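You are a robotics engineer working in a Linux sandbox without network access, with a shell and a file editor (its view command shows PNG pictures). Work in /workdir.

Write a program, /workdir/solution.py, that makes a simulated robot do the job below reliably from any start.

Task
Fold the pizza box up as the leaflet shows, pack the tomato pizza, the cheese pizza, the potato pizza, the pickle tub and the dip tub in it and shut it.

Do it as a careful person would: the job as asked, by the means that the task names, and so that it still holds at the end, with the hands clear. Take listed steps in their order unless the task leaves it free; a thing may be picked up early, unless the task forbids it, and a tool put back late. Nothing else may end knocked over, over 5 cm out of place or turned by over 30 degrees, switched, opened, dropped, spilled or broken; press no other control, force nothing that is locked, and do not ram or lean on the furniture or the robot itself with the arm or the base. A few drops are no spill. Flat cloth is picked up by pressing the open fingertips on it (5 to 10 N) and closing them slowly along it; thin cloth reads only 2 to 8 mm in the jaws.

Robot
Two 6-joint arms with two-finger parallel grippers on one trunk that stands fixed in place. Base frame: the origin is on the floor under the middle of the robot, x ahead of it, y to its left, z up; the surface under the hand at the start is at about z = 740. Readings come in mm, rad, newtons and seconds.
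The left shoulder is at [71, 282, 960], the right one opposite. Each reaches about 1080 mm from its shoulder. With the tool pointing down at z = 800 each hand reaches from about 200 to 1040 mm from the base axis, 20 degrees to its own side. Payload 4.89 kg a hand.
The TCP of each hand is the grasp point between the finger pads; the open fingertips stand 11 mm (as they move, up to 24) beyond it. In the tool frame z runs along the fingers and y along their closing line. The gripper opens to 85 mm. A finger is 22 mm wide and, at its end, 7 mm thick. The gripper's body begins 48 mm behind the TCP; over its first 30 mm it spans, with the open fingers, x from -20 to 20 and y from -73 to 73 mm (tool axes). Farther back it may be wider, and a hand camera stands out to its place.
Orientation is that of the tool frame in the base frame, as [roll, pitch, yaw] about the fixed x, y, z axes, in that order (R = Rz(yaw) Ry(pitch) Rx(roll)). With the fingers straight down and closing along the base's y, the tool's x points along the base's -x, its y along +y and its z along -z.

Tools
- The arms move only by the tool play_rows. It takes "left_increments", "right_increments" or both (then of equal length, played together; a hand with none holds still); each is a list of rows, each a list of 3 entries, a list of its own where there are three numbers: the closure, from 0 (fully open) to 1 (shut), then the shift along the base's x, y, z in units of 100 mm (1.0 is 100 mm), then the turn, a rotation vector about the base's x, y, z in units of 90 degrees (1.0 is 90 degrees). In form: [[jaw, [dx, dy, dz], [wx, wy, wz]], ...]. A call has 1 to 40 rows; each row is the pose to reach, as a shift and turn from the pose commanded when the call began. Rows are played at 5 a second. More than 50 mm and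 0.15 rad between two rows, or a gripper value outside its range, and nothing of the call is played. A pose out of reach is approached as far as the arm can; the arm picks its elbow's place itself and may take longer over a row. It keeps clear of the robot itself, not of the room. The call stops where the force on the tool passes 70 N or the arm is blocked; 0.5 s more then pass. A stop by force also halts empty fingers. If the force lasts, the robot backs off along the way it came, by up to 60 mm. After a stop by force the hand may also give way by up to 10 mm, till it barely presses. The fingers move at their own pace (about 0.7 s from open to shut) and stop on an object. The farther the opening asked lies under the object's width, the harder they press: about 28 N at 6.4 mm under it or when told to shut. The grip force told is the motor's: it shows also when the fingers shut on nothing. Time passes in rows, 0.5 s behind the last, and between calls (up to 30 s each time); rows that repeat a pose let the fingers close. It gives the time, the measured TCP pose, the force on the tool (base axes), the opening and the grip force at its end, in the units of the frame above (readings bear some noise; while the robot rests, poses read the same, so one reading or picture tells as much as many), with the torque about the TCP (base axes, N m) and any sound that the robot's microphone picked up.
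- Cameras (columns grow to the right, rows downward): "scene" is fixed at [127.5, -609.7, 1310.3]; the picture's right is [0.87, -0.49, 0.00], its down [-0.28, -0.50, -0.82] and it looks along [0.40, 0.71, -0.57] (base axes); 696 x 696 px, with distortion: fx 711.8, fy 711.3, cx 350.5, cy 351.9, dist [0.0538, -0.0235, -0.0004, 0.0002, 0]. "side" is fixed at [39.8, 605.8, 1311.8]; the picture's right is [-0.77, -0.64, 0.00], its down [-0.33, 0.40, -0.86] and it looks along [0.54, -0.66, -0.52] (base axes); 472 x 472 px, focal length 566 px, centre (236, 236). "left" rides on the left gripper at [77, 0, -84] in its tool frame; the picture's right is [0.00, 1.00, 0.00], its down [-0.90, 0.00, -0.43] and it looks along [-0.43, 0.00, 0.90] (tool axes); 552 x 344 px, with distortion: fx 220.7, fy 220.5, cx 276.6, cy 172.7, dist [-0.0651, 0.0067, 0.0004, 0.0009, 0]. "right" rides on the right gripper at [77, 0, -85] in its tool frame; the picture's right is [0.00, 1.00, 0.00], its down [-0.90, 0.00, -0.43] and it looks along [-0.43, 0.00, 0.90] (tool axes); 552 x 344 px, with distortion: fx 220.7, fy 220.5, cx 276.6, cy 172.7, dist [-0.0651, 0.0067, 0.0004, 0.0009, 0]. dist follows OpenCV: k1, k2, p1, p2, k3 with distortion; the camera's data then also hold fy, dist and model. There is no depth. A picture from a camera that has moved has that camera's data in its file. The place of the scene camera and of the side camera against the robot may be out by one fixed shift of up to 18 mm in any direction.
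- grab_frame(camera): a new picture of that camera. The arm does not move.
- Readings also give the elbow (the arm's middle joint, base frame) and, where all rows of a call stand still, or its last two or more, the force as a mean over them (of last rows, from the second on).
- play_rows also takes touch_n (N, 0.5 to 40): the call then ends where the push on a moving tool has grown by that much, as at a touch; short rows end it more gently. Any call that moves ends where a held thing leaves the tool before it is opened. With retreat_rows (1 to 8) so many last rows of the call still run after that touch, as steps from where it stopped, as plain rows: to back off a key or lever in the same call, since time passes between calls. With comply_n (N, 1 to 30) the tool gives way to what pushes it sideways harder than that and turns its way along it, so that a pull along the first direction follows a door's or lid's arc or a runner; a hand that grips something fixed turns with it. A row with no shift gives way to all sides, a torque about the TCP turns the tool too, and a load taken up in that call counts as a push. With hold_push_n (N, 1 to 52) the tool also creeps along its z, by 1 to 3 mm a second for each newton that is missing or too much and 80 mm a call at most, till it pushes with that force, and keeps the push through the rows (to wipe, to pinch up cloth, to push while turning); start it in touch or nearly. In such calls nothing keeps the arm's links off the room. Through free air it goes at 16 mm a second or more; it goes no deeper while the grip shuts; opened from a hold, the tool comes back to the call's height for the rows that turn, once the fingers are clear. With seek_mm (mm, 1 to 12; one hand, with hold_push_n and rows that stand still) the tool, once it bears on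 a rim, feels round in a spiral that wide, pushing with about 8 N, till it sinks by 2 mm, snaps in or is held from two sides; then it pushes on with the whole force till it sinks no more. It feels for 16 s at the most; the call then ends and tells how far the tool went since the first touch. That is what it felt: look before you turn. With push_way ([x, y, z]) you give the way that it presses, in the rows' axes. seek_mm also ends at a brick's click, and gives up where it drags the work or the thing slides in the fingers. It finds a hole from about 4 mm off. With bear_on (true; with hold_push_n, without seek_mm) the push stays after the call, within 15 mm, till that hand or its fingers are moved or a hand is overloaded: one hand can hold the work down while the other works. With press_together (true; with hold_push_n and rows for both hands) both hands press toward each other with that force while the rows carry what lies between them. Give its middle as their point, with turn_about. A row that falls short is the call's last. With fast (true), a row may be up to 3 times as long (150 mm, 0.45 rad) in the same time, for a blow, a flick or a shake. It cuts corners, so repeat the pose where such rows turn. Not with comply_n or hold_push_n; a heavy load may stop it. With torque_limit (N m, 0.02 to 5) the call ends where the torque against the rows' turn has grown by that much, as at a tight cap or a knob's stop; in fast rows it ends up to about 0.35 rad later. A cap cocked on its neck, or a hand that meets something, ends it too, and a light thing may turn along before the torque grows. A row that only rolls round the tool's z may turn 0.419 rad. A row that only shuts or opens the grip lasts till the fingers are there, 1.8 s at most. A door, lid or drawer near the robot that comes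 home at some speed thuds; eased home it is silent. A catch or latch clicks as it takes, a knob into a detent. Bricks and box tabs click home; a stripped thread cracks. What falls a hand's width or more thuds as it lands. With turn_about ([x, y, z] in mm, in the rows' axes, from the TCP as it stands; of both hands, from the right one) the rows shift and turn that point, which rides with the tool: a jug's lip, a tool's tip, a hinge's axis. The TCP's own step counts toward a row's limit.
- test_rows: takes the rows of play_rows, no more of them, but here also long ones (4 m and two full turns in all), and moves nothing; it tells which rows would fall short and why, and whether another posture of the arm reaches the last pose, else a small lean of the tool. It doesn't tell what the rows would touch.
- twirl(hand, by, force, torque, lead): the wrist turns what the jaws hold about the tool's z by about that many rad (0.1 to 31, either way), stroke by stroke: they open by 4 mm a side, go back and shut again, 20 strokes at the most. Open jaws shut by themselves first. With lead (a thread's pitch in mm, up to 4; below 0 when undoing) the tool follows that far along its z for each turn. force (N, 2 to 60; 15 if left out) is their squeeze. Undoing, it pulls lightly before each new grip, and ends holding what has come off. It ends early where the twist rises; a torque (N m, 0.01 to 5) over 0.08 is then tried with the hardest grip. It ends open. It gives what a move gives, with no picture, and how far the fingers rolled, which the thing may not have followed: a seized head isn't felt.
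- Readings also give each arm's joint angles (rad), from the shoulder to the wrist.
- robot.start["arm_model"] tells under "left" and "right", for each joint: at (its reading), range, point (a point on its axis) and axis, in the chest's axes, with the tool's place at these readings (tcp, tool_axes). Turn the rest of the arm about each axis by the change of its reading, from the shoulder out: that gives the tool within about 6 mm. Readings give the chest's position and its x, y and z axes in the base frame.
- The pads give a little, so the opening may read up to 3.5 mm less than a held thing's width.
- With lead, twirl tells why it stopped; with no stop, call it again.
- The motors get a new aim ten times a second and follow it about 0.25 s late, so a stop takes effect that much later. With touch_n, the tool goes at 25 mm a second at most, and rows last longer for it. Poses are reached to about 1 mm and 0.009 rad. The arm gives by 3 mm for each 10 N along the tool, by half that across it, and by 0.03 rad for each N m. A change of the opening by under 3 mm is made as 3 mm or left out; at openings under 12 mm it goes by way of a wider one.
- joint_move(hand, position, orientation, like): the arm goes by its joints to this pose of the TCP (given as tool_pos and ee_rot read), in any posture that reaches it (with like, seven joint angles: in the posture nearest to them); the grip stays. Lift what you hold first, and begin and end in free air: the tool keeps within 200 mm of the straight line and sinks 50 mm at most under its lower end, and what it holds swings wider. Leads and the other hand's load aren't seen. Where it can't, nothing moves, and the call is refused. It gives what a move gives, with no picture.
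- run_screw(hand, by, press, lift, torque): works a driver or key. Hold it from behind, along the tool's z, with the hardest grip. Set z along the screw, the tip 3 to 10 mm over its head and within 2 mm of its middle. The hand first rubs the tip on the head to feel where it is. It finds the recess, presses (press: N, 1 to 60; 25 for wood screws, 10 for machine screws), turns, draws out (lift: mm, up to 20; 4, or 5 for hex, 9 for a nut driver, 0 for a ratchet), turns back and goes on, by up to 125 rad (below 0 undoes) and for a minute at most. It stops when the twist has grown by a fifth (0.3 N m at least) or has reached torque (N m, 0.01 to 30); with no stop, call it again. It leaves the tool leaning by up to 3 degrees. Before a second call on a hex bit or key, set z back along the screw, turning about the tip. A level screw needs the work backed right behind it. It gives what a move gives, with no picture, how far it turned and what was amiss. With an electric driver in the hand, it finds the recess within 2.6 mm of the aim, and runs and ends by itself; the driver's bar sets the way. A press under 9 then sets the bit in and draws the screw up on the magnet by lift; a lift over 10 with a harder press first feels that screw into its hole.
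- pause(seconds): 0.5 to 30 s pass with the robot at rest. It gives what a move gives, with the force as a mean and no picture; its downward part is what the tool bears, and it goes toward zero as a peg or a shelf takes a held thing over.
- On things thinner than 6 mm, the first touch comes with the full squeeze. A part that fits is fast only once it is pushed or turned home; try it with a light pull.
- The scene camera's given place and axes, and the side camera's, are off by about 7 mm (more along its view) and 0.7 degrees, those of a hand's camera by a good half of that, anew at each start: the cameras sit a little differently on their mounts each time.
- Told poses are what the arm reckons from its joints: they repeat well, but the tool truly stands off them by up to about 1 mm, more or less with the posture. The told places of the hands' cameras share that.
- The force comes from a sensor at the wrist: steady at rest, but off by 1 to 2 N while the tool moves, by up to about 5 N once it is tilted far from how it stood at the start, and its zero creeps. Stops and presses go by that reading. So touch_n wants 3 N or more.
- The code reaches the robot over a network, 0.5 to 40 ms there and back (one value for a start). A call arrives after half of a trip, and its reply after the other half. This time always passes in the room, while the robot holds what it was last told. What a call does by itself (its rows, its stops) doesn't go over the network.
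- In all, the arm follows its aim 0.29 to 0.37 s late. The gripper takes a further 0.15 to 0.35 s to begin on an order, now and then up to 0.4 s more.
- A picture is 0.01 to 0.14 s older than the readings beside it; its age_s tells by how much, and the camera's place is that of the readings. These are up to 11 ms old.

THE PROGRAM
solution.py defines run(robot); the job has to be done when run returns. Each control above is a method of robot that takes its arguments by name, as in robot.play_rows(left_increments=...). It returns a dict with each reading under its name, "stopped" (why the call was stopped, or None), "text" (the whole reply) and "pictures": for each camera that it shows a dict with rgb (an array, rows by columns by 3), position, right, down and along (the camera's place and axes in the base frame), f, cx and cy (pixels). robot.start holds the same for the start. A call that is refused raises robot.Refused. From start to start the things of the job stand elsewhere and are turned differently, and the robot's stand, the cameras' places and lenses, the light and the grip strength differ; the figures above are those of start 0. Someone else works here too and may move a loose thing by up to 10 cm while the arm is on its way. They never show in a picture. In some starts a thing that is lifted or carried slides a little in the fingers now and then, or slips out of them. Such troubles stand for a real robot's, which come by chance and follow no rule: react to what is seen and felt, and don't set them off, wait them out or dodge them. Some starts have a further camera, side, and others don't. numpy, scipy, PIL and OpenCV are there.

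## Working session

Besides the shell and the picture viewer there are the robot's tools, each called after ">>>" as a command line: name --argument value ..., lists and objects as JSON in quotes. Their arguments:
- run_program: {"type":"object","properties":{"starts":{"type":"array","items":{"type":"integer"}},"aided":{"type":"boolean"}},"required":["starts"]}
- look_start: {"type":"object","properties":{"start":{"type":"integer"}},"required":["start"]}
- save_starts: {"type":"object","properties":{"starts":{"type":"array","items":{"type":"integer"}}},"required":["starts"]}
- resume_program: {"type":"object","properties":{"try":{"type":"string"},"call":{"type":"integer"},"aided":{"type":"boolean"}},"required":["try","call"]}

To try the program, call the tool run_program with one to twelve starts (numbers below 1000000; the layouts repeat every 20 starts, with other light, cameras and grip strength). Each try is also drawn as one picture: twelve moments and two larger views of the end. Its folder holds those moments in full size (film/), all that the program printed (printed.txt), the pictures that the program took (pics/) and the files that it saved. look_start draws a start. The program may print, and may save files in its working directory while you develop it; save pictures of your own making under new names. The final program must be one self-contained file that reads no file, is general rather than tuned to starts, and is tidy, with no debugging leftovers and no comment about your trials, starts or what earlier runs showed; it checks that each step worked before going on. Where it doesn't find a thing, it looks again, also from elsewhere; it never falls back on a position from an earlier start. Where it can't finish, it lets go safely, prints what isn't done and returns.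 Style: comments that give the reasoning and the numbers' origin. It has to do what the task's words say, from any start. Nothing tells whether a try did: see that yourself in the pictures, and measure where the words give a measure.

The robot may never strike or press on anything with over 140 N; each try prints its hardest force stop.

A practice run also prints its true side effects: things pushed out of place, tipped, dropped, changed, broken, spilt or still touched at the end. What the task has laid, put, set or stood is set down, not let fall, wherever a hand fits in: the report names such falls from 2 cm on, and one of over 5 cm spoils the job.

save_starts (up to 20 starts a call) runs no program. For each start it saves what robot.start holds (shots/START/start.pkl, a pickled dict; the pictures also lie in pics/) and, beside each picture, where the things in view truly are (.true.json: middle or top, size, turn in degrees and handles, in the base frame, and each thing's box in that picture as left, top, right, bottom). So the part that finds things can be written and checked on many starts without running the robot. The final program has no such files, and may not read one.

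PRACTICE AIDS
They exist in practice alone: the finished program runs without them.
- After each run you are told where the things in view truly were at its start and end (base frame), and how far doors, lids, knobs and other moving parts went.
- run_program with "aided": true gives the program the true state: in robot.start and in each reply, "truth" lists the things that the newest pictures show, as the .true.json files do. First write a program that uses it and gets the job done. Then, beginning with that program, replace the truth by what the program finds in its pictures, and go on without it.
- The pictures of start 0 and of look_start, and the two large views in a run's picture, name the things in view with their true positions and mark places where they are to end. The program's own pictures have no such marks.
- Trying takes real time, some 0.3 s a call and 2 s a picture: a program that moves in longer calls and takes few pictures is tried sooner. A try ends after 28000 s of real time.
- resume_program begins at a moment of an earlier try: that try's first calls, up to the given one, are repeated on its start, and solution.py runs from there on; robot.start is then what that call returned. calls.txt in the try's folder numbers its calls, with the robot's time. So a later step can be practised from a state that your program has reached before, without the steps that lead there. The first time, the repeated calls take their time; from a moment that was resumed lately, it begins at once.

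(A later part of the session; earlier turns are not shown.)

>>> run_program --starts '[104,105,106,107,108,109,110,111,112,113,114,115]' --aided false

```text
start 104: the program ran to its end; ended at 608 s after 332 calls; force stops 0; side effects: none; picture: runs/084_start104/film.png
truly, at the start (base frame, mm): pizza box middle [573.0, 74.0, 741.0], turned -179.0 degrees; tomato pizza middle [774.0, 33.0, 750.0], turned 125.0 degrees; pizza box inside top [573.0, 72.0, 743.0], turned -179.0 degrees; cheese pizza middle [790.0, -258.0, 750.0], turned 56.0 degrees; potato pizza middle [772.0, 156.0, 750.0], turned 110.0 degrees; pickle tub middle [729.0, 255.0, 750.0], turned -178.0 degrees; dip tub middle [765.0, -143.0, 750.0], turned 103.0 degrees; pizza box lid flap middle [581.0, -260.0, 741.0], turned to 0.0 degrees (shut 90.0, open 0.0); pizza box lid middle [578.0, -154.0, 741.0], turned to 0.0 degrees (shut 90.0, open 0.0); small croquette middle [520.0, -365.0, 759.0], turned -90.0 degrees; pizza box left lid wing middle [679.0, -154.0, 741.0], turned to 0.0 degrees (shut 90.0, open 0.0); pizza box right lid wing middle [477.0, -159.0, 741.0], turned to 0.0 degrees (shut 90.0, open 0.0); chicken bite middle [442.0, -360.0, 758.0], turned -90.0 degrees; pizza box back wall middle [576.0, -43.0, 741.0], turned to -0.0 degrees (shut 90.0, open 0.0); sauce tub middle [632.0, -470.0, 755.0], turned -90.0 degrees; glazed rib middle [520.0, -465.0, 758.0], turned -90.0 degrees
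truly, at the end (base frame, mm): pizza box middle [573.0, 74.0, 741.0], turned -178.0 degrees; tomato pizza middle [530.0, 69.0, 753.0], turned 126.0 degrees; pizza box inside top [573.0, 72.0, 743.0], turned -178.0 degrees; cheese pizza middle [574.0, 25.0, 753.0], turned -32.0 degrees; potato pizza middle [616.0, 72.0, 753.0], turned 112.0 degrees; pickle tub middle [539.0, 123.0, 753.0], turned 94.0 degrees; dip tub middle [604.0, 126.0, 753.0], turned -30.0 degrees; pizza box wall top middle [571.0, 162.0, 791.0], turned to 86.9 degrees (shut 90.0, open 0.0); pizza box back wall middle [576.0, -19.0, 766.0], turned to 87.5 degrees (shut 90.0, open 0.0); pizza box front wall middle [570.0, 165.0, 766.0], turned to 89.4 degrees (shut 90.0, open 0.0); pizza box lid flap middle [571.0, 154.0, 769.0], turned to 86.7 degrees (shut 90.0, open 0.0); pizza box inner wall middle [571.0, 158.0, 767.0], turned to 92.2 degrees (shut 90.0, open 0.0); pizza box right front ear middle [513.0, 160.0, 766.0], turned to 89.6 degrees (shut 90.0, open 0.0); pizza box right back ear middle [517.0, -17.0, 766.0], turned to 89.4 degrees (shut 90.0, open 0.0); pizza box left back ear middle [635.0, -13.0, 766.0], turned to 89.4 degrees (shut 90.0, open 0.0); pizza box left front ear middle [628.0, 164.0, 766.0], turned to 89.6 degrees (shut 90.0, open 0.0)
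truly, parts that move: pizza box lid flap turns from 90 (shut) to 0 (open) degrees: 0 at the start, -1.7 to 106.4 on the way, 86.7 at the end; pizza box lid turns from 90 (shut) to 0 (open) degrees: 0 at the start, -0.2 to 93 on the way, 93 at the end; pizza box left lid wing turns from 90 (shut) to 0 (open) degrees: 0 at the start, 0 to 172 on the way, 93.9 at the end; pizza box right lid wing turns from 90 (shut) to 0 (open) degrees: 0 at the start, -0.2 to 172 on the way, 94.1 at the end; pizza box back wall turns from 90 (shut) to 0 (open) degrees: -0 at the start, -0 to 90.5 on the way, 87.5 at the end; pizza box right front ear turns from 90 (shut) to 0 (open) degrees: -0 at the start, -71.1 to 90.2 on the way, 89.6 at the end; pizza box right side turns from 90 (shut) to 0 (open) degrees: 0 at the start, 0 to 158.5 on the way, 89.9 at the end; pizza box front wall turns from 90 (shut) to 0 (open) degrees: -0 at the start, -0.1 to 90.5 on the way, 89.4 at the end
ALL DONE 332 calls

start 105: the program ran to its end; ended at 633 s after 346 calls; force stops 0; side effects: none; picture: runs/084_start105/film.png
truly, at the start (base frame, mm): pizza box middle [507.0, 94.0, 741.0], turned -165.0 degrees; tomato pizza middle [696.0, 180.0, 750.0], turned 115.0 degrees; pizza box inside top [507.0, 92.0, 743.0], turned -165.0 degrees; cheese pizza middle [676.0, 277.0, 750.0], turned -91.0 degrees; potato pizza middle [772.0, -50.0, 750.0], turned -148.0 degrees; pickle tub middle [744.0, 32.0, 750.0], turned -11.0 degrees; dip tub middle [745.0, -145.0, 750.0], turned -101.0 degrees; pizza box left lid wing middle [665.0, -102.0, 741.0], turned to 0.0 degrees (shut 90.0, open 0.0); pizza box lid middle [567.0, -126.0, 741.0], turned to 0.0 degrees (shut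 90.0, open 0.0); pizza box lid flap middle [595.0, -228.0, 741.0], turned to 0.0 degrees (shut 90.0, open 0.0); potato rack middle [652.0, 575.0, 765.0], turned -90.0 degrees; pizza box right lid wing middle [470.0, -155.0, 741.0], turned to 0.0 degrees (shut 90.0, open 0.0); pizza box left back ear middle [645.0, 11.0, 741.0], turned to 0.0 degrees (shut 90.0, open 0.0); pizza box back wall middle [538.0, -19.0, 741.0], turned to -0.0 degrees (shut 90.0, open 0.0); cheese potato price card middle [832.0, 518.0, 781.0], turned -90.0 degrees; card holder middle [831.0, 633.0, 811.0], turned -90.0 degrees
truly, at the end (base frame, mm): pizza box middle [506.0, 96.0, 741.0], turned -167.0 degrees; tomato pizza middle [464.0, 84.0, 753.0], turned 128.0 degrees; pizza box inside top [506.0, 94.0, 743.0], turned -167.0 degrees; cheese pizza middle [517.0, 50.0, 753.0], turned -168.0 degrees; potato pizza middle [547.0, 104.0, 753.0], turned -134.0 degrees; pickle tub middle [461.0, 139.0, 753.0], turned -88.0 degrees; dip tub middle [526.0, 155.0, 753.0], turned 152.0 degrees; pizza box wall top middle [486.0, 182.0, 791.0], turned to 87.6 degrees (shut 90.0, open 0.0); pizza box front wall middle [485.0, 185.0, 766.0], turned to 89.4 degrees (shut 90.0, open 0.0); pizza box back wall middle [527.0, 5.0, 766.0], turned to 87.5 degrees (shut 90.0, open 0.0); pizza box lid flap middle [488.0, 174.0, 769.0], turned to 86.8 degrees (shut 90.0, open 0.0); pizza box inner wall middle [487.0, 178.0, 767.0], turned to 91.5 degrees (shut 90.0, open 0.0); pizza box left front ear middle [542.0, 195.0, 766.0], turned to 89.6 degrees (shut 90.0, open 0.0); pizza box right back ear middle [468.0, -4.0, 766.0], turned to 89.4 degrees (shut 90.0, open 0.0); pizza box left back ear middle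 [583.0, 23.0, 766.0], turned to 89.4 degrees (shut 90.0, open 0.0); pizza box lid middle [507.0, 89.0, 790.0], turned to 92.9 degrees (shut 90.0, open 0.0)
truly, parts that move: pizza box left lid wing turns from 90 (shut) to 0 (open) degrees: 0 at the start, 0 to 172 on the way, 94.9 at the end; pizza box lid turns from 90 (shut) to 0 (open) degrees: 0 at the start, -1.6 to 92.9 on the way, 92.9 at the end; pizza box lid flap turns from 90 (shut) to 0 (open) degrees: 0 at the start, -1.3 to 101.1 on the way, 86.8 at the end; pizza box right lid wing turns from 90 (shut) to 0 (open) degrees: 0 at the start, 0 to 172 on the way, 95.4 at the end; pizza box left back ear turns from 90 (shut) to 0 (open) degrees: 0 at the start, -68.1 to 90 on the way, 89.4 at the end; pizza box back wall turns from 90 (shut) to 0 (open) degrees: -0 at the start, -0 to 90.5 on the way, 87.5 at the end; pizza box front wall turns from 90 (shut) to 0 (open) degrees: -0 at the start, -0.1 to 90.5 on the way, 89.4 at the end; pizza box wall top turns from 90 (shut) to 0 (open) degrees: -0 at the start, -0 to 97.6 on the way, 87.6 at the end
ALL DONE 346 calls

start 106: the program ran to its end; ended at 636 s after 336 calls; force stops 0; side effects: none; picture: runs/084_start106/film.png
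truly, at the start (base frame, mm): pizza box middle [509.0, 21.0, 741.0], turned -170.0 degrees; tomato pizza middle [765.0, 108.0, 750.0], turned 124.0 degrees; pizza box inside top [510.0, 20.0, 743.0], turned -170.0 degrees; cheese pizza middle [728.0, -128.0, 750.0], turned 83.0 degrees; potato pizza middle [749.0, -263.0, 750.0], turned 123.0 degrees; pickle tub middle [718.0, -27.0, 750.0], turned 129.0 degrees; dip tub middle [611.0, -397.0, 750.0], turned 17.0 degrees; pizza box lid flap middle [566.0, -308.0, 741.0], turned to 0.0 degrees (shut 90.0, open 0.0); pizza box left front ear middle [599.0, 156.0, 741.0], turned to -0.0 degrees (shut 90.0, open 0.0); pizza box left lid wing middle [648.0, -189.0, 741.0], turned to 0.0 degrees (shut 90.0, open 0.0); pizza box inner wall middle [480.0, 191.0, 741.0], turned to 0.0 degrees (shut 90.0, open 0.0); pizza box wall top middle [485.0, 164.0, 741.0], turned to -0.0 degrees (shut 90.0, open 0.0); pizza box front wall middle [490.0, 136.0, 741.0], turned to -0.0 degrees (shut 90.0, open 0.0); small croquette middle [520.0, -515.0, 759.0], turned -90.0 degrees; pizza box lid middle [548.0, -203.0, 741.0], turned to 0.0 degrees (shut 90.0, open 0.0); pizza box left side middle [619.0, 40.0, 741.0], turned to 0.0 degrees (shut 90.0, open 0.0)
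truly, at the end (base frame, mm): pizza box middle [508.0, 23.0, 741.0], turned -171.0 degrees; tomato pizza middle [465.0, 13.0, 753.0], turned 133.0 degrees; pizza box inside top [508.0, 21.0, 743.0], turned -171.0 degrees; cheese pizza middle [516.0, -24.0, 753.0], turned 18.0 degrees; potato pizza middle [551.0, 27.0, 753.0], turned 132.0 degrees; pickle tub middle [468.0, 69.0, 753.0], turned 49.0 degrees; dip tub middle [534.0, 80.0, 753.0], turned -64.0 degrees; pizza box wall top middle [494.0, 111.0, 791.0], turned to 87.1 degrees (shut 90.0, open 0.0); pizza box front wall middle [494.0, 114.0, 766.0], turned to 89.4 degrees (shut 90.0, open 0.0); pizza box back wall middle [522.0, -68.0, 766.0], turned to 87.5 degrees (shut 90.0, open 0.0); pizza box lid flap middle [495.0, 102.0, 769.0], turned to 86.8 degrees (shut 90.0, open 0.0); pizza box inner wall middle [495.0, 107.0, 767.0], turned to 92.0 degrees (shut 90.0, open 0.0); pizza box left front ear middle [551.0, 119.0, 766.0], turned to 89.6 degrees (shut 90.0, open 0.0); pizza box right front ear middle [438.0, 102.0, 766.0], turned to 89.6 degrees (shut 90.0, open 0.0); pizza box right back ear middle [463.0, -73.0, 766.0], turned to 89.4 degrees (shut 90.0, open 0.0); pizza box left back ear middle [580.0, -55.0, 766.0], turned to 89.4 degrees (shut 90.0, open 0.0)
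truly, parts that move: pizza box lid flap turns from 90 (shut) to 0 (open) degrees: 0 at the start, -1.3 to 102 on the way, 86.8 at the end; pizza box left front ear turns from 90 (shut) to 0 (open) degrees: -0 at the start, -69.5 to 90.8 on the way, 89.6 at the end; pizza box left lid wing turns from 90 (shut) to 0 (open) degrees: 0 at the start, 0 to 172 on the way, 93.6 at the end; pizza box inner wall turns from 90 (shut) to 0 (open) degrees: 0 at the start, 0 to 108 on the way, 92 at the end; pizza box wall top turns from 90 (shut) to 0 (open) degrees: -0 at the start, -0 to 97.7 on the way, 87.1 at the end; pizza box front wall turns from 90 (shut) to 0 (open) degrees: -0 at the start, -0.1 to 90.5 on the way, 89.4 at the end; pizza box lid turns from 90 (shut) to 0 (open) degrees: 0 at the start, -1.5 to 92.9 on the way, 92.9 at the end; pizza box left side turns from 90 (shut) to 0 (open) degrees: 0 at the start, 0 to 158 on the way, 89.9 at the end
ALL DONE 336 calls

start 107: the program ran to its end; ended at 674 s after 353 calls; force stops 0; side effects: none; picture: runs/084_start107/film.png
truly, at the start (base frame, mm): pizza box middle [486.0, 135.0, 741.0], turned -156.0 degrees; tomato pizza middle [719.0, 156.0, 750.0], turned 158.0 degrees; pizza box inside top [487.0, 133.0, 743.0], turned -156.0 degrees; cheese pizza middle [759.0, 45.0, 750.0], turned 160.0 degrees; potato pizza middle [760.0, -153.0, 750.0], turned 118.0 degrees; pickle tub middle [747.0, 258.0, 750.0], turned -144.0 degrees; dip tub middle [684.0, -278.0, 750.0], turned 135.0 degrees; pizza box right lid wing middle [486.0, -117.0, 741.0], turned to 0.0 degrees (shut 90.0, open 0.0); small croquette middle [520.0, -365.0, 759.0], turned -90.0 degrees; pizza box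 lid flap middle [620.0, -171.0, 741.0], turned to 0.0 degrees (shut 90.0, open 0.0); pizza box left front ear middle [540.0, 287.0, 741.0], turned to -0.0 degrees (shut 90.0, open 0.0); chicken bite middle [442.0, -360.0, 758.0], turned -90.0 degrees; pizza box lid middle [577.0, -73.0, 741.0], turned to 0.0 degrees (shut 90.0, open 0.0); pizza box left side middle [588.0, 180.0, 741.0], turned to 0.0 degrees (shut 90.0, open 0.0); chicken bite middle [442.0, -427.0, 758.0], turned -90.0 degrees; cheese potato price card middle [832.0, 518.0, 781.0], turned -90.0 degrees
truly, at the end (base frame, mm): pizza box middle [483.0, 132.0, 741.0], turned -157.0 degrees; tomato pizza middle [443.0, 111.0, 753.0], turned -173.0 degrees; pizza box inside top [483.0, 131.0, 743.0], turned -157.0 degrees; cheese pizza middle [501.0, 88.0, 753.0], turned 93.0 degrees; potato pizza middle [524.0, 147.0, 753.0], turned 142.0 degrees; pickle tub middle [432.0, 166.0, 753.0], turned 149.0 degrees; dip tub middle [494.0, 192.0, 753.0], turned 68.0 degrees; pizza box wall top middle [448.0, 214.0, 791.0], turned to 88.3 degrees (shut 90.0, open 0.0); pizza box front wall middle [447.0, 217.0, 766.0], turned to 89.4 degrees (shut 90.0, open 0.0); pizza box back wall middle [519.0, 47.0, 766.0], turned to 87.5 degrees (shut 90.0, open 0.0); pizza box lid flap middle [452.0, 206.0, 769.0], turned to 86.6 degrees (shut 90.0, open 0.0); pizza box inner wall middle [450.0, 210.0, 767.0], turned to 90.9 degrees (shut 90.0, open 0.0); pizza box left front ear middle [501.0, 236.0, 766.0], turned to 89.6 degrees (shut 90.0, open 0.0); pizza box right front ear middle [396.0, 191.0, 766.0], turned to 89.6 degrees (shut 90.0, open 0.0); pizza box left back ear middle [572.0, 74.0, 766.0], turned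 to 89.4 degrees (shut 90.0, open 0.0); pizza box right back ear middle [463.0, 28.0, 766.0], turned to 89.4 degrees (shut 90.0, open 0.0)
truly, parts that move: pizza box right lid wing turns from 90 (shut) to 0 (open) degrees: 0 at the start, 0 to 172 on the way, 94.5 at the end; pizza box lid flap turns from 90 (shut) to 0 (open) degrees: 0 at the start, -1.3 to 104.7 on the way, 86.6 at the end; pizza box left front ear turns from 90 (shut) to 0 (open) degrees: -0 at the start, -70.9 to 90.9 on the way, 89.6 at the end; pizza box lid turns from 90 (shut) to 0 (open) degrees: 0 at the start, -1.6 to 93 on the way, 93 at the end; pizza box left side turns from 90 (shut) to 0 (open) degrees: 0 at the start, 0 to 158.5 on the way, 89.9 at the end; pizza box front wall turns from 90 (shut) to 0 (open) degrees: -0 at the start, -0 to 90.5 on the way, 89.4 at the end; pizza box wall top turns from 90 (shut) to 0 (open) degrees: -0 at the start, -0 to 97.6 on the way, 88.3 at the end; pizza box right front ear turns from 90 (shut) to 0 (open) degrees: -0 at the start, -72.8 to 90.2 on the way, 89.6 at the end
ALL DONE 353 calls

start 108: the program ran to its end; ended at 615 s after 330 calls; force stops 0; side effects: none; picture: runs/084_start108/film.png
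truly, at the start (base frame, mm): pizza box middle [503.0, 153.0, 741.0], turned 175.0 degrees; tomato pizza middle [727.0, 132.0, 750.0], turned -112.0 degrees; pizza box inside top [503.0, 151.0, 743.0], turned 175.0 degrees; cheese pizza middle [672.0, 30.0, 750.0], turned 130.0 degrees; potato pizza middle [696.0, -85.0, 750.0], turned 173.0 degrees; pickle tub middle [732.0, 279.0, 750.0], turned 56.0 degrees; dip tub middle [702.0, -190.0, 750.0], turned 122.0 degrees; pizza box left front ear middle [624.0, 260.0, 741.0], turned to -0.0 degrees (shut 90.0, open 0.0); pizza box inner wall middle [518.0, 324.0, 741.0], turned to 0.0 degrees (shut 90.0, open 0.0); pizza box wall top middle [516.0, 297.0, 741.0], turned to -0.0 degrees (shut 90.0, open 0.0); pizza box front wall middle [513.0, 269.0, 741.0], turned to -0.0 degrees (shut 90.0, open 0.0); pizza box lid flap middle [474.0, -179.0, 741.0], turned to 0.0 degrees (shut 90.0, open 0.0); pizza box left lid wing middle [584.0, -85.0, 741.0], turned to 0.0 degrees (shut 90.0, open 0.0); pizza box lid middle [483.0, -73.0, 741.0], turned to 0.0 degrees (shut 90.0, open 0.0); cheese potato price card middle [782.0, 518.0, 781.0], turned -90.0 degrees; pizza box left side middle [614.0, 143.0, 741.0], turned to 0.0 degrees (shut 90.0, open 0.0)
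truly, at the end (base frame, mm): pizza box middle [502.0, 154.0, 741.0], turned 173.0 degrees; tomato pizza middle [458.0, 156.0, 753.0], turned -118.0 degrees; pizza box inside top [502.0, 152.0, 743.0], turned 173.0 degrees; cheese pizza middle [497.0, 106.0, 753.0], turned 33.0 degrees; potato pizza middle [545.0, 146.0, 753.0], turned 166.0 degrees; pickle tub middle [475.0, 210.0, 753.0], turned -41.0 degrees; dip tub middle [541.0, 200.0, 753.0], turned 25.0 degrees; pizza box wall top middle [512.0, 242.0, 791.0], turned to 87.5 degrees (shut 90.0, open 0.0); pizza box front wall middle [512.0, 245.0, 766.0], turned to 89.4 degrees (shut 90.0, open 0.0); pizza box back wall middle [491.0, 61.0, 766.0], turned to 87.5 degrees (shut 90.0, open 0.0); pizza box lid flap middle [511.0, 233.0, 769.0], turned to 86.8 degrees (shut 90.0, open 0.0); pizza box inner wall middle [512.0, 238.0, 767.0], turned to 91.7 degrees (shut 90.0, open 0.0); pizza box right front ear middle [455.0, 248.0, 766.0], turned to 89.6 degrees (shut 90.0, open 0.0); pizza box left front ear middle [569.0, 235.0, 766.0], turned to 89.6 degrees (shut 90.0, open 0.0); pizza box right back ear middle [433.0, 72.0, 766.0], turned to 89.4 degrees (shut 90.0, open 0.0); pizza box left back ear middle [551.0, 59.0, 766.0], turned to 89.4 degrees (shut 90.0, open 0.0)
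truly, parts that move: pizza box left front ear turns from 90 (shut) to 0 (open) degrees: -0 at the start, -68.5 to 90.7 on the way, 89.6 at the end; pizza box inner wall turns from 90 (shut) to 0 (open) degrees: 0 at the start, 0 to 108.1 on the way, 91.7 at the end; pizza box wall top turns from 90 (shut) to 0 (open) degrees: -0 at the start, -0 to 97.7 on the way, 87.5 at the end; pizza box front wall turns from 90 (shut) to 0 (open) degrees: -0 at the start, -0.1 to 90.5 on the way, 89.4 at the end; pizza box lid flap turns from 90 (shut) to 0 (open) degrees: 0 at the start, -1.5 to 100 on the way, 86.8 at the end; pizza box left lid wing turns from 90 (shut) to 0 (open) degrees: 0 at the start, 0 to 172 on the way, 94.1 at the end; pizza box lid turns from 90 (shut) to 0 (open) degrees: 0 at the start, -1.5 to 92.9 on the way, 92.9 at the end; pizza box left side turns from 90 (shut) to 0 (open) degrees: 0 at the start, 0 to 157.7 on the way, 89.8 at the end
ALL DONE 330 calls

start 109: the program ran to its end; ended at 650 s after 342 calls; force stops 0; side effects: none; picture: runs/084_start109/film.png
truly, at the start (base frame, mm): pizza box middle [501.0, 154.0, 741.0], turned 171.0 degrees; tomato pizza middle [749.0, 274.0, 750.0], turned -130.0 degrees; pizza box inside top [501.0, 153.0, 743.0], turned 171.0 degrees; cheese pizza middle [762.0, -55.0, 750.0], turned -179.0 degrees; potato pizza middle [711.0, 175.0, 750.0], turned -134.0 degrees; pickle tub middle [723.0, 94.0, 750.0], turned 0.0 degrees; dip tub middle [668.0, -258.0, 750.0], turned 6.0 degrees; pizza box front wall middle [520.0, 269.0, 741.0], turned to -0.0 degrees (shut 90.0, open 0.0); pizza box wall top middle [524.0, 297.0, 741.0], turned to 0.0 degrees (shut 90.0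, open 0.0); pizza box inner wall middle [529.0, 324.0, 741.0], turned to 0.0 degrees (shut 90.0, open 0.0); pizza box right front ear middle [411.0, 288.0, 741.0], turned to -0.0 degrees (shut 90.0, open 0.0); pizza box left front ear middle [630.0, 253.0, 741.0], turned to -0.0 degrees (shut 90.0, open 0.0); pizza box right side middle [392.0, 172.0, 741.0], turned to 0.0 degrees (shut 90.0, open 0.0); pizza box left side middle [611.0, 137.0, 741.0], turned to 0.0 degrees (shut 90.0, open 0.0); pizza box left lid wing middle [565.0, -89.0, 741.0], turned to 0.0 degrees (shut 90.0, open 0.0); pizza box lid flap middle [448.0, -175.0, 741.0], turned to 0.0 degrees (shut 90.0, open 0.0)
truly, at the end (base frame, mm): pizza box middle [502.0, 155.0, 741.0], turned 171.0 degrees; tomato pizza middle [459.0, 159.0, 753.0], turned -138.0 degrees; pizza box inside top [501.0, 153.0, 743.0], turned 171.0 degrees; cheese pizza middle [493.0, 108.0, 753.0], turned 83.0 degrees; potato pizza middle [544.0, 146.0, 753.0], turned -142.0 degrees; pickle tub middle [476.0, 209.0, 753.0], turned -99.0 degrees; dip tub middle [542.0, 201.0, 753.0], turned -89.0 degrees; pizza box wall top middle [515.0, 243.0, 791.0], turned to 87.5 degrees (shut 90.0, open 0.0); pizza box front wall middle [516.0, 246.0, 766.0], turned to 89.4 degrees (shut 90.0, open 0.0); pizza box back wall middle [488.0, 64.0, 766.0], turned to 87.5 degrees (shut 90.0, open 0.0); pizza box inner wall middle [515.0, 239.0, 767.0], turned to 91.6 degrees (shut 90.0, open 0.0); pizza box lid flap middle [514.0, 234.0, 768.0], turned to 86.4 degrees (shut 90.0, open 0.0); pizza box right front ear middle [459.0, 251.0, 766.0], turned to 89.6 degrees (shut 90.0, open 0.0); pizza box left front ear middle [572.0, 234.0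, 766.0], turned to 89.6 degrees (shut 90.0, open 0.0); pizza box right back ear middle [430.0, 77.0, 766.0], turned to 89.4 degrees (shut 90.0, open 0.0); pizza box left back ear middle [547.0, 59.0, 766.0], turned to 89.4 degrees (shut 90.0, open 0.0)
truly, parts that move: pizza box front wall turns from 90 (shut) to 0 (open) degrees: -0 at the start, -0.1 to 90.5 on the way, 89.4 at the end; pizza box wall top turns from 90 (shut) to 0 (open) degrees: 0 at the start, 0 to 97.9 on the way, 87.5 at the end; pizza box inner wall turns from 90 (shut) to 0 (open) degrees: 0 at the start, 0 to 108.2 on the way, 91.6 at the end; pizza box right front ear turns from 90 (shut) to 0 (open) degrees: -0 at the start, -71.3 to 90.2 on the way, 89.6 at the end; pizza box left front ear turns from 90 (shut) to 0 (open) degrees: -0 at the start, -69.8 to 90.4 on the way, 89.6 at the end; pizza box right side turns from 90 (shut) to 0 (open) degrees: 0 at the start, 0 to 158.6 on the way, 89.9 at the end; pizza box left side turns from 90 (shut) to 0 (open) degrees: 0 at the start, 0 to 158.1 on the way, 89.9 at the end; pizza box left lid wing turns from 90 (shut) to 0 (open) degrees: 0 at the start, 0 to 172 on the way, 94.5 at the end
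ALL DONE 342 calls

start 110: the program ran to its end; ended at 789 s after 420 calls; force stops 0; side effects: none; picture: runs/084_start110/film.png
truly, at the start (base frame, mm): pizza box middle [441.0, 62.0, 741.0], turned 163.0 degrees; tomato pizza middle [674.0, 168.0, 750.0], turned 161.0 degrees; pizza box inside top [441.0, 60.0, 743.0], turned 163.0 degrees; cheese pizza middle [676.0, 74.0, 750.0], turned -86.0 degrees; potato pizza middle [710.0, -73.0, 750.0], turned 166.0 degrees; pickle tub middle [763.0, 280.0, 750.0], turned -35.0 degrees; dip tub middle [590.0, -176.0, 750.0], turned -28.0 degrees; pizza box left back ear middle [513.0, -81.0, 741.0], turned to 0.0 degrees (shut 90.0, open 0.0); leaflet middle [866.0, 9.0, 873.0], turned -91.0 degrees; pizza box left lid wing middle [470.0, -188.0, 741.0], turned to 0.0 degrees (shut 90.0, open 0.0); cheese potato price card middle [782.0, 518.0, 781.0], turned -90.0 degrees; pizza box left side middle [548.0, 29.0, 741.0], turned to 0.0 degrees (shut 90.0, open 0.0); pizza box left front ear middle [582.0, 142.0, 741.0], turned to -0.0 degrees (shut 90.0, open 0.0); pizza box inner wall middle [492.0, 226.0, 741.0], turned to 0.0 degrees (shut 90.0, open 0.0); small croquette middle [470.0, -365.0, 759.0], turned -90.0 degrees; pizza box wall top middle [484.0, 200.0, 741.0], turned to -0.0 degrees (shut 90.0, open 0.0)
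truly, at the end (base frame, mm): pizza box middle [439.0, 63.0, 741.0], turned 175.0 degrees; tomato pizza middle [396.0, 65.0, 753.0], turned 156.0 degrees; pizza box inside top [438.0, 62.0, 743.0], turned 175.0 degrees; cheese pizza middle [436.0, 17.0, 753.0], turned 179.0 degrees; potato pizza middle [482.0, 57.0, 753.0], turned 161.0 degrees; pickle tub middle [412.0, 117.0, 753.0], turned -131.0 degrees; dip tub middle [479.0, 112.0, 753.0], turned -167.0 degrees; pizza box wall top middle [447.0, 151.0, 791.0], turned to 87.3 degrees (shut 90.0, open 0.0); pizza box front wall middle [447.0, 155.0, 766.0], turned to 89.4 degrees (shut 90.0, open 0.0); pizza box back wall middle [430.0, -29.0, 766.0], turned to 87.5 degrees (shut 90.0, open 0.0); pizza box lid flap middle [446.0, 143.0, 769.0], turned to 86.7 degrees (shut 90.0, open 0.0); pizza box inner wall middle [447.0, 148.0, 767.0], turned to 91.9 degrees (shut 90.0, open 0.0); pizza box right front ear middle [390.0, 157.0, 766.0], turned to 89.6 degrees (shut 90.0, open 0.0); pizza box left front ear middle [504.0, 146.0, 766.0], turned to 89.6 degrees (shut 90.0, open 0.0); pizza box left back ear middle [489.0, -30.0, 766.0], turned to 89.4 degrees (shut 90.0, open 0.0); pizza box right back ear middle [372.0, -19.0, 766.0], turned to 89.4 degrees (shut 90.0, open 0.0)
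truly, parts that move: pizza box left back ear turns from 90 (shut) to 0 (open) degrees: 0 at the start, -68.9 to 90 on the way, 89.4 at the end; pizza box left lid wing turns from 90 (shut) to 0 (open) degrees: 0 at the start, 0 to 172 on the way, 94.3 at the end; pizza box left side turns from 90 (shut) to 0 (open) degrees: 0 at the start, 0 to 157.9 on the way, 89.9 at the end; pizza box left front ear turns from 90 (shut) to 0 (open) degrees: -0 at the start, -68.9 to 90.5 on the way, 89.6 at the end; pizza box inner wall turns from 90 (shut) to 0 (open) degrees: 0 at the start, 0 to 106.3 on the way, 91.9 at the end; pizza box wall top turns from 90 (shut) to 0 (open) degrees: -0 at the start, -0 to 97.9 on the way, 87.3 at the end; pizza box front wall turns from 90 (shut) to 0 (open) degrees: -0 at the start, -0.1 to 90.5 on the way, 89.4 at the end; pizza box right front ear turns from 90 (shut) to 0 (open) degrees: -0 at the start, -73 to 90.1 on the way, 89.6 at the end
While trying to pack the dip tub: the dip tub slipped out.
While trying to pack the dip tub: the dip tub slipped out.
ALL DONE 420 calls

start 111: the program ran to its end; ended at 618 s after 331 calls; force stops 0; side effects: none; picture: runs/084_start111/film.png
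truly, at the start (base frame, mm): pizza box middle [424.0, 160.0, 741.0], turned 7.0 degrees; tomato pizza middle [699.0, 132.0, 750.0], turned 115.0 degrees; pizza box inside top [423.0, 161.0, 743.0], turned 7.0 degrees; cheese pizza middle [646.0, 26.0, 750.0], turned -10.0 degrees; potato pizza middle [597.0, -68.0, 750.0], turned -82.0 degrees; pickle tub middle [720.0, 227.0, 750.0], turned 50.0 degrees; dip tub middle [650.0, -208.0, 750.0], turned -101.0 degrees; pizza box right back ear middle [520.0, 288.0, 741.0], turned to 0.0 degrees (shut 90.0, open 0.0); pizza box right side middle [534.0, 173.0, 741.0], turned to -0.0 degrees (shut 90.0, open 0.0); pizza box right lid wing middle [496.0, 401.0, 741.0], turned to 0.0 degrees (shut 90.0, open 0.0); pizza box back wall middle [409.0, 275.0, 741.0], turned to -0.0 degrees (shut 90.0, open 0.0); pizza box inner wall middle [445.0, -11.0, 741.0], turned to 0.0 degrees (shut 90.0, open 0.0); pizza box lid middle [396.0, 385.0, 741.0], turned to -0.0 degrees (shut 90.0, open 0.0); pizza box right front ear middle [548.0, 57.0, 741.0], turned to -0.0 degrees (shut 90.0, open 0.0); cheese potato price card middle [782.0, 518.0, 781.0], turned -90.0 degrees; pizza box wall top middle [441.0, 17.0, 741.0], turned to 0.0 degrees (shut 90.0, open 0.0)
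truly, at the end (base frame, mm): pizza box middle [424.0, 158.0, 741.0], turned 3.0 degrees; tomato pizza middle [379.0, 159.0, 753.0], turned 118.0 degrees; pizza box inside top [424.0, 160.0, 743.0], turned 3.0 degrees; cheese pizza middle [420.0, 205.0, 753.0], turned 82.0 degrees; potato pizza middle [467.0, 163.0, 753.0], turned -78.0 degrees; pickle tub middle [392.0, 105.0, 753.0], turned 139.0 degrees; dip tub middle [459.0, 109.0, 753.0], turned -8.0 degrees; pizza box wall top middle [428.0, 70.0, 791.0], turned to 86.9 degrees (shut 90.0, open 0.0); pizza box front wall middle [429.0, 66.0, 766.0], turned to 89.4 degrees (shut 90.0, open 0.0); pizza box back wall middle [419.0, 251.0, 766.0], turned to 87.5 degrees (shut 90.0, open 0.0); pizza box lid flap middle [428.0, 78.0, 769.0], turned to 86.7 degrees (shut 90.0, open 0.0); pizza box inner wall middle [428.0, 73.0, 767.0], turned to 92.3 degrees (shut 90.0, open 0.0); pizza box left front ear middle [371.0, 67.0, 766.0], turned to 89.6 degrees (shut 90.0, open 0.0); pizza box right front ear middle [486.0, 73.0, 766.0], turned to 89.6 degrees (shut 90.0, open 0.0); pizza box left back ear middle [360.0, 243.0, 766.0], turned to 89.4 degrees (shut 90.0, open 0.0); pizza box right back ear middle [478.0, 249.0, 766.0], turned to 89.4 degrees (shut 90.0, open 0.0)
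truly, parts that move: pizza box right back ear turns from 90 (shut) to 0 (open) degrees: 0 at the start, -68.9 to 90 on the way, 89.4 at the end; pizza box right side turns from 90 (shut) to 0 (open) degrees: -0 at the start, -0 to 157.9 on the way, 89.8 at the end; pizza box right lid wing turns from 90 (shut) to 0 (open) degrees: 0 at the start, 0 to 172 on the way, 94.5 at the end; pizza box back wall turns from 90 (shut) to 0 (open) degrees: -0 at the start, -0 to 90.5 on the way, 87.5 at the end; pizza box inner wall turns from 90 (shut) to 0 (open) degrees: 0 at the start, 0 to 107.9 on the way, 92.3 at the end; pizza box lid turns from 90 (shut) to 0 (open) degrees: -0 at the start, -1.5 to 93 on the way, 93 at the end; pizza box right front ear turns from 90 (shut) to 0 (open) degrees: -0 at the start, -69 to 90.4 on the way, 89.6 at the end; pizza box wall top turns from 90 (shut) to 0 (open) degrees: 0 at the start, 0 to 97.6 on the way, 86.9 at the end
ALL DONE 331 calls

start 112: the program ran to its end; ended at 650 s after 344 calls; force stops 0; side effects: none; picture: runs/084_start112/film.png
truly, at the start (base frame, mm): pizza box middle [580.0, 45.0, 741.0], turned 167.0 degrees; tomato pizza middle [831.0, 68.0, 750.0], turned -3.0 degrees; pizza box inside top [580.0, 43.0, 743.0], turned 167.0 degrees; cheese pizza middle [799.0, -14.0, 750.0], turned 168.0 degrees; potato pizza middle [813.0, -101.0, 750.0], turned -160.0 degrees; pickle tub middle [802.0, 155.0, 750.0], turned 168.0 degrees; dip tub middle [725.0, -242.0, 750.0], turned -124.0 degrees; pizza box left lid wing middle [625.0, -203.0, 741.0], turned to 0.0 degrees (shut 90.0, open 0.0); pizza box right front ear middle [500.0, 185.0, 741.0], turned to -0.0 degrees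 (shut 90.0, open 0.0); pizza box lid middle [527.0, -176.0, 741.0], turned to 0.0 degrees (shut 90.0, open 0.0); pizza box left back ear middle [661.0, -94.0, 741.0], turned to 0.0 degrees (shut 90.0, open 0.0); pizza box wall top middle [614.0, 185.0, 741.0], turned to -0.0 degrees (shut 90.0, open 0.0); pizza box front wall middle [607.0, 158.0, 741.0], turned to -0.0 degrees (shut 90.0, open 0.0); pizza box inner wall middle [620.0, 212.0, 741.0], turned to 0.0 degrees (shut 90.0, open 0.0); pizza box lid flap middle [502.0, -280.0, 741.0], turned to 0.0 degrees (shut 90.0, open 0.0); pizza box right side middle [472.0, 71.0, 741.0], turned to 0.0 degrees (shut 90.0, open 0.0)
truly, at the end (base frame, mm): pizza box middle [581.0, 45.0, 741.0], turned 165.0 degrees; tomato pizza middle [538.0, 53.0, 753.0], turned -19.0 degrees; pizza box inside top [580.0, 44.0, 743.0], turned 165.0 degrees; cheese pizza middle [567.0, -4.0, 753.0], turned 64.0 degrees; potato pizza middle [622.0, 31.0, 753.0], turned -174.0 degrees; pickle tub middle [561.0, 102.0, 753.0], turned 64.0 degrees; dip tub middle [626.0, 85.0, 753.0], turned 132.0 degrees; pizza box wall top middle [603.0, 131.0, 791.0], turned to 87.5 degrees (shut 90.0, open 0.0); pizza box front wall middle [604.0, 134.0, 766.0], turned to 89.4 degrees (shut 90.0, open 0.0); pizza box lid flap middle [601.0, 123.0, 769.0], turned to 86.6 degrees (shut 90.0, open 0.0); pizza box inner wall middle [602.0, 127.0, 767.0], turned to 91.7 degrees (shut 90.0, open 0.0); pizza box back wall middle [557.0, -44.0, 766.0], turned to 87.5 degrees (shut 90.0, open 0.0); pizza box right front ear middle [548.0, 145.0, 766.0], turned to 89.6 degrees (shut 90.0, open 0.0); pizza box left front ear middle [659.0, 116.0, 766.0],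 turned to 89.6 degrees (shut 90.0, open 0.0); pizza box right back ear middle [501.0, -25.0, 766.0], turned to 89.4 degrees (shut 90.0, open 0.0); pizza box left back ear middle [615.0, -55.0, 766.0], turned to 89.4 degrees (shut 90.0, open 0.0)
truly, parts that move: pizza box left lid wing turns from 90 (shut) to 0 (open) degrees: 0 at the start, 0 to 172 on the way, 95.7 at the end; pizza box right front ear turns from 90 (shut) to 0 (open) degrees: -0 at the start, -71.5 to 90.3 on the way, 89.6 at the end; pizza box lid turns from 90 (shut) to 0 (open) degrees: 0 at the start, -0.1 to 93.1 on the way, 93.1 at the end; pizza box left back ear turns from 90 (shut) to 0 (open) degrees: 0 at the start, -69.2 to 90 on the way, 89.4 at the end; pizza box wall top turns from 90 (shut) to 0 (open) degrees: -0 at the start, -0 to 97.8 on the way, 87.5 at the end; pizza box front wall turns from 90 (shut) to 0 (open) degrees: -0 at the start, -0.1 to 90.5 on the way, 89.4 at the end; pizza box inner wall turns from 90 (shut) to 0 (open) degrees: 0 at the start, 0 to 108 on the way, 91.7 at the end; pizza box lid flap turns from 90 (shut) to 0 (open) degrees: 0 at the start, -1.3 to 101.8 on the way, 86.6 at the end
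ALL DONE 344 calls

start 113: the program ran to its end; ended at 630 s after 332 calls; force stops 0; side effects: none; picture: runs/084_start113/film.png
truly, at the start (base frame, mm): pizza box middle [459.0, -48.0, 741.0], turned 159.0 degrees; tomato pizza middle [697.0, 52.0, 750.0], turned -72.0 degrees; pizza box inside top [459.0, -50.0, 743.0], turned 159.0 degrees; cheese pizza middle [726.0, -79.0, 750.0], turned 173.0 degrees; potato pizza middle [694.0, -168.0, 750.0], turned 0.0 degrees; pickle tub middle [696.0, 156.0, 750.0], turned 97.0 degrees; dip tub middle [603.0, -250.0, 750.0], turned 53.0 degrees; cheese potato price card middle [782.0, 418.0, 781.0], turned -90.0 degrees; pizza box inner wall middle [520.0, 112.0, 741.0], turned to 0.0 degrees (shut 90.0, open 0.0); small croquette middle [470.0, -465.0, 759.0], turned -90.0 degrees; potato rack middle [602.0, 475.0, 765.0], turned -90.0 degrees; sauce tub middle [582.0, -570.0, 755.0], turned -90.0 degrees; pizza box wall top middle [510.0, 86.0, 741.0], turned to -0.0 degrees (shut 90.0, open 0.0); card holder middle [781.0, 533.0, 811.0], turned -90.0 degrees; pizza box left lid wing middle [473.0, -300.0, 741.0], turned to 0.0 degrees (shut 90.0, open 0.0); pizza box left front ear middle [605.0, 22.0, 741.0], turned to -0.0 degrees (shut 90.0, open 0.0)
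truly, at the end (base frame, mm): pizza box middle [458.0, -48.0, 741.0], turned 172.0 degrees; tomato pizza middle [413.0, -45.0, 753.0], turned -80.0 degrees; pizza box inside top [458.0, -50.0, 743.0], turned 172.0 degrees; cheese pizza middle [450.0, -96.0, 753.0], turned 76.0 degrees; potato pizza middle [499.0, -57.0, 753.0], turned -7.0 degrees; pickle tub middle [431.0, 7.0, 753.0], turned 0.0 degrees; dip tub middle [497.0, -3.0, 753.0], turned -45.0 degrees; pizza box wall top middle [470.0, 40.0, 791.0], turned to 87.1 degrees (shut 90.0, open 0.0); pizza box front wall middle [470.0, 43.0, 766.0], turned to 89.4 degrees (shut 90.0, open 0.0); pizza box inner wall middle [469.0, 36.0, 767.0], turned to 92.0 degrees (shut 90.0, open 0.0); pizza box back wall middle [446.0, -140.0, 766.0], turned to 87.5 degrees (shut 90.0, open 0.0); pizza box lid flap middle [469.0, 32.0, 767.0], turned to 86.2 degrees (shut 90.0, open 0.0); pizza box right front ear middle [413.0, 47.0, 766.0], turned to 89.6 degrees (shut 90.0, open 0.0); pizza box left front ear middle [526.0, 32.0, 766.0], turned to 89.6 degrees (shut 90.0, open 0.0); pizza box left back ear middle [505.0, -143.0, 766.0], turned to 89.4 degrees (shut 90.0, open 0.0); pizza box right back ear middle [388.0, -128.0, 766.0], turned to 89.4 degrees (shut 90.0, open 0.0)
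truly, parts that move: pizza box inner wall turns from 90 (shut) to 0 (open) degrees: 0 at the start, 0 to 107.8 on the way, 92 at the end; pizza box wall top turns from 90 (shut) to 0 (open) degrees: -0 at the start, -0 to 97.6 on the way, 87.1 at the end; pizza box left lid wing turns from 90 (shut) to 0 (open) degrees: 0 at the start, 0 to 172 on the way, 94.8 at the end; pizza box left front ear turns from 90 (shut) to 0 (open) degrees: -0 at the start, -71.3 to 90.7 on the way, 89.6 at the end; pizza box back wall turns from 90 (shut) to 0 (open) degrees: -0 at the start, -0 to 90.5 on the way, 87.5 at the end; pizza box lid turns from 90 (shut) to 0 (open) degrees: 0 at the start, -0.3 to 93.5 on the way, 93.5 at the end; pizza box right front ear turns from 90 (shut) to 0 (open) degrees: -0 at the start, -71.6 to 90.3 on the way, 89.6 at the end; pizza box left back ear turns from 90 (shut) to 0 (open) degrees: 0 at the start, -71.2 to 90 on the way, 89.4 at the end
ALL DONE 332 calls

start 114: the program ran to its end; ended at 630 s after 332 calls; force stops 0; side effects: none; picture: runs/084_start114/film.png
truly, at the start (base frame, mm): pizza box middle [473.0, 56.0, 741.0], turned 167.0 degrees; tomato pizza middle [705.0, 110.0, 750.0], turned -7.0 degrees; pizza box inside top [472.0, 55.0, 743.0], turned 167.0 degrees; cheese pizza middle [724.0, -20.0, 750.0], turned -101.0 degrees; potato pizza middle [654.0, -103.0, 750.0], turned -174.0 degrees; pickle tub middle [649.0, 231.0, 750.0], turned 179.0 degrees; dip tub middle [622.0, -209.0, 750.0], turned 22.0 degrees; pizza box left front ear middle [607.0, 147.0, 741.0], turned to -0.0 degrees (shut 90.0, open 0.0); pizza box inner wall middle [510.0, 224.0, 741.0], turned to 0.0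 degrees (shut 90.0, open 0.0); pizza box wall top middle [504.0, 197.0, 741.0], turned to -0.0 degrees (shut 90.0, open 0.0); pizza box front wall middle [498.0, 170.0, 741.0], turned to -0.0 degrees (shut 90.0, open 0.0); pizza box left lid wing middle [521.0, -191.0, 741.0], turned to 0.0 degrees (shut 90.0, open 0.0); small croquette middle [470.0, -415.0, 759.0], turned -90.0 degrees; pizza box lid flap middle [400.0, -269.0, 741.0], turned to 0.0 degrees (shut 90.0, open 0.0); pizza box left side middle [581.0, 32.0, 741.0], turned to 0.0 degrees (shut 90.0, open 0.0); pizza box lid middle [423.0, -165.0, 741.0], turned to 0.0 degrees (shut 90.0, open 0.0)
truly, at the end (base frame, mm): pizza box middle [473.0, 56.0, 741.0], turned 168.0 degrees; tomato pizza middle [430.0, 61.0, 753.0], turned -18.0 degrees; pizza box inside top [473.0, 54.0, 743.0], turned 168.0 degrees; pickle tub middle [451.0, 112.0, 753.0], turned 77.0 degrees; pizza box wall top middle [491.0, 142.0, 791.0], turned to 87.6 degrees (shut 90.0, open 0.0); pizza box front wall middle [491.0, 146.0, 766.0], turned to 89.4 degrees (shut 90.0, open 0.0); pizza box back wall middle [454.0, -35.0, 766.0], turned to 87.5 degrees (shut 90.0, open 0.0); pizza box inner wall middle [490.0, 139.0, 767.0], turned to 91.6 degrees (shut 90.0, open 0.0); pizza box lid flap middle [489.0, 134.0, 768.0], turned to 86.5 degrees (shut 90.0, open 0.0); pizza box right front ear middle [435.0, 154.0, 766.0], turned to 89.6 degrees (shut 90.0, open 0.0); pizza box left front ear middle [547.0, 131.0, 766.0], turned to 89.6 degrees (shut 90.0, open 0.0); pizza box right back ear middle [397.0, -19.0, 766.0], turned to 89.4 degrees (shut 90.0, open 0.0); pizza box left back ear middle [513.0, -43.0, 766.0], turned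 to 89.4 degrees (shut 90.0, open 0.0); pizza box lid middle [471.0, 49.0, 790.0], turned to 93.1 degrees (shut 90.0, open 0.0); pizza box right lid wing middle [393.0, 68.0, 770.0], turned to 93.5 degrees (shut 90.0, open 0.0); pizza box left lid wing middle [551.0, 35.0, 770.0], turned to 94.4 degrees (shut 90.0, open 0.0)
truly, parts that move: pizza box left front ear turns from 90 (shut) to 0 (open) degrees: -0 at the start, -70.3 to 90.3 on the way, 89.6 at the end; pizza box inner wall turns from 90 (shut) to 0 (open) degrees: 0 at the start, 0 to 108.9 on the way, 91.6 at the end; pizza box wall top turns from 90 (shut) to 0 (open) degrees: -0 at the start, -0 to 97.7 on the way, 87.6 at the end; pizza box front wall turns from 90 (shut) to 0 (open) degrees: -0 at the start, -0 to 90.5 on the way, 89.4 at the end; pizza box left lid wing turns from 90 (shut) to 0 (open) degrees: 0 at the start, 0 to 172 on the way, 94.4 at the end; pizza box lid flap turns from 90 (shut) to 0 (open) degrees: 0 at the start, -1.3 to 98.5 on the way, 86.5 at the end; pizza box left side turns from 90 (shut) to 0 (open) degrees: 0 at the start, 0 to 158.3 on the way, 89.8 at the end; pizza box lid turns from 90 (shut) to 0 (open) degrees: 0 at the start, -0.2 to 93.1 on the way, 93.1 at the end
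ALL DONE 332 calls

start 115: the program ran to its end; ended at 630 s after 333 calls; force stops 0; side effects: none; picture: runs/084_start115/film.png
truly, at the start (base frame, mm): pizza box middle [532.0, 122.0, 741.0], turned 159.0 degrees; tomato pizza middle [729.0, 100.0, 750.0], turned -115.0 degrees; pizza box inside top [531.0, 121.0, 743.0], turned 159.0 degrees; cheese pizza middle [713.0, -88.0, 750.0], turned -64.0 degrees; potato pizza middle [754.0, -239.0, 750.0], turned 116.0 degrees; pickle tub middle [754.0, 218.0, 750.0], turned -99.0 degrees; dip tub middle [791.0, -133.0, 750.0], turned 176.0 degrees; pizza box inner wall middle [594.0, 282.0, 741.0], turned to 0.0 degrees (shut 90.0, open 0.0); pizza box wall top middle [584.0, 257.0, 741.0], turned to -0.0 degrees (shut 90.0, open 0.0); pizza box front wall middle [574.0, 231.0, 741.0], turned to -0.0 degrees (shut 90.0, open 0.0); pizza box right front ear middle [471.0, 272.0, 741.0], turned to 0.0 degrees (shut 90.0, open 0.0); small croquette middle [520.0, -415.0, 759.0], turned -90.0 degrees; sauce tub middle [632.0, -520.0, 755.0], turned -90.0 degrees; pizza box left front ear middle [678.0, 192.0, 741.0], turned to -0.0 degrees (shut 90.0, open 0.0); pizza box left lid wing middle [543.0, -129.0, 741.0], turned to 0.0 degrees (shut 90.0, open 0.0); potato rack middle [652.0, 525.0, 765.0], turned -90.0 degrees
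truly, at the end (base frame, mm): pizza box middle [533.0, 127.0, 741.0], turned 160.0 degrees; tomato pizza middle [492.0, 141.0, 753.0], turned -135.0 degrees; pizza box inside top [532.0, 126.0, 743.0], turned 160.0 degrees; cheese pizza middle [516.0, 83.0, 753.0], turned -174.0 degrees; potato pizza middle [572.0, 112.0, 753.0], turned 96.0 degrees; pickle tub middle [521.0, 189.0, 753.0], turned 151.0 degrees; dip tub middle [581.0, 165.0, 753.0], turned 66.0 degrees; pizza box wall top middle [564.0, 211.0, 791.0], turned to 88.5 degrees (shut 90.0, open 0.0); pizza box front wall middle [565.0, 214.0, 766.0], turned to 89.4 degrees (shut 90.0, open 0.0); pizza box back wall middle [501.0, 41.0, 766.0], turned to 87.5 degrees (shut 90.0, open 0.0); pizza box lid flap middle [561.0, 203.0, 769.0], turned to 86.7 degrees (shut 90.0, open 0.0); pizza box inner wall middle [562.0, 207.0, 767.0], turned to 90.7 degrees (shut 90.0, open 0.0); pizza box right front ear middle [510.0, 230.0, 766.0], turned to 89.6 degrees (shut 90.0, open 0.0); pizza box left front ear middle [618.0, 190.0, 766.0], turned to 89.6 degrees (shut 90.0, open 0.0); pizza box right back ear middle [447.0, 65.0, 766.0], turned to 89.4 degrees (shut 90.0, open 0.0); pizza box left back ear middle [558.0, 24.0, 766.0], turned to 89.4 degrees (shut 90.0, open 0.0)
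truly, parts that move: pizza box inner wall turns from 90 (shut) to 0 (open) degrees: 0 at the start, 0 to 108.7 on the way, 90.7 at the end; pizza box wall top turns from 90 (shut) to 0 (open) degrees: -0 at the start, -0 to 97.6 on the way, 88.5 at the end; pizza box front wall turns from 90 (shut) to 0 (open) degrees: -0 at the start, -0 to 90.5 on the way, 89.4 at the end; pizza box right front ear turns from 90 (shut) to 0 (open) degrees: 0 at the start, -70.7 to 90.4 on the way, 89.6 at the end; pizza box left front ear turns from 90 (shut) to 0 (open) degrees: -0 at the start, -68.5 to 90.8 on the way, 89.6 at the end; pizza box left lid wing turns from 90 (shut) to 0 (open) degrees: 0 at the start, 0 to 172 on the way, 94.3 at the end; pizza box lid flap turns from 90 (shut) to 0 (open) degrees: 0 at the start, -1.8 to 101.2 on the way, 86.7 at the end; pizza box right side turns from 90 (shut) to 0 (open) degrees: 0 at the start, 0 to 158.4 on the way, 89.9 at the end
ALL DONE 333 calls
```

```bash
cd /workdir; rm -rf dev/keep/src_084; cp -r src dev/keep/src_084; grep -n -B3 -A6 "slipped\|lost" runs/084_start110/log.txt | grep -E "move_load|grip|SPOT|FOUND" | tail -24 | cut -c1-150; grep SPOT runs/084_start114/log.txt | cut -c1-70 | awk 'NR%3==0'
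```

```text
289-302 570   grip r [-220.   236.1    7.5] F[-0.5  0.2  0.9] w43.5/17.7  
290-304 574   grip r [-220.3  236.1   19.5] F[-0.4  0.2 -0.3] w43.5/18.0  
291-305 575   move_load r [-220.2  236.4   71.7] F[-0.1  0.4 -0.2] w43.5/17.6  
292:306 577   move_load r [-171.3   48.6   71.5] F[-0.5  0.4  0.2] w40.8/0.0  lost stopped in row 8 (right hand): the held thing left the tool; the co
315-332 620   grip r [-191.3  122.6   19.8] F[-0.4 -0.2 -0.6] w43.5/18.5  
316-333 621   move_load r [-191.3  122.7   71.7] F[-0.3  0.1 -0.2] w43.5/18.6  
317-334 623   move_load r [-145.1  -51.5   71.6] F[-0.8  0.5  0.4] w43.5/18.7  
318:335 624   move_load r [-111.3  -50.2   71.2] F[-0.8  0.1  0.2] w40.5/0.1  lost stopped in row 4 (right hand): the held thing left the tool; the co
232 459 SPOT tomato pizza tomato pizza [428.8  58.8] true None box Non
251 489 SPOT cheese pizza pale pizza [459.7   6.5] true None box None 
269 514 SPOT potato pizza pale pizza [513.9  41.8] true None box None 
288 545 SPOT pickle tub pickle tub [449.3 109.7] true None box None {}
307 576 SPOT dip tub dip tub [513.2  96.4] true None box None {}
```

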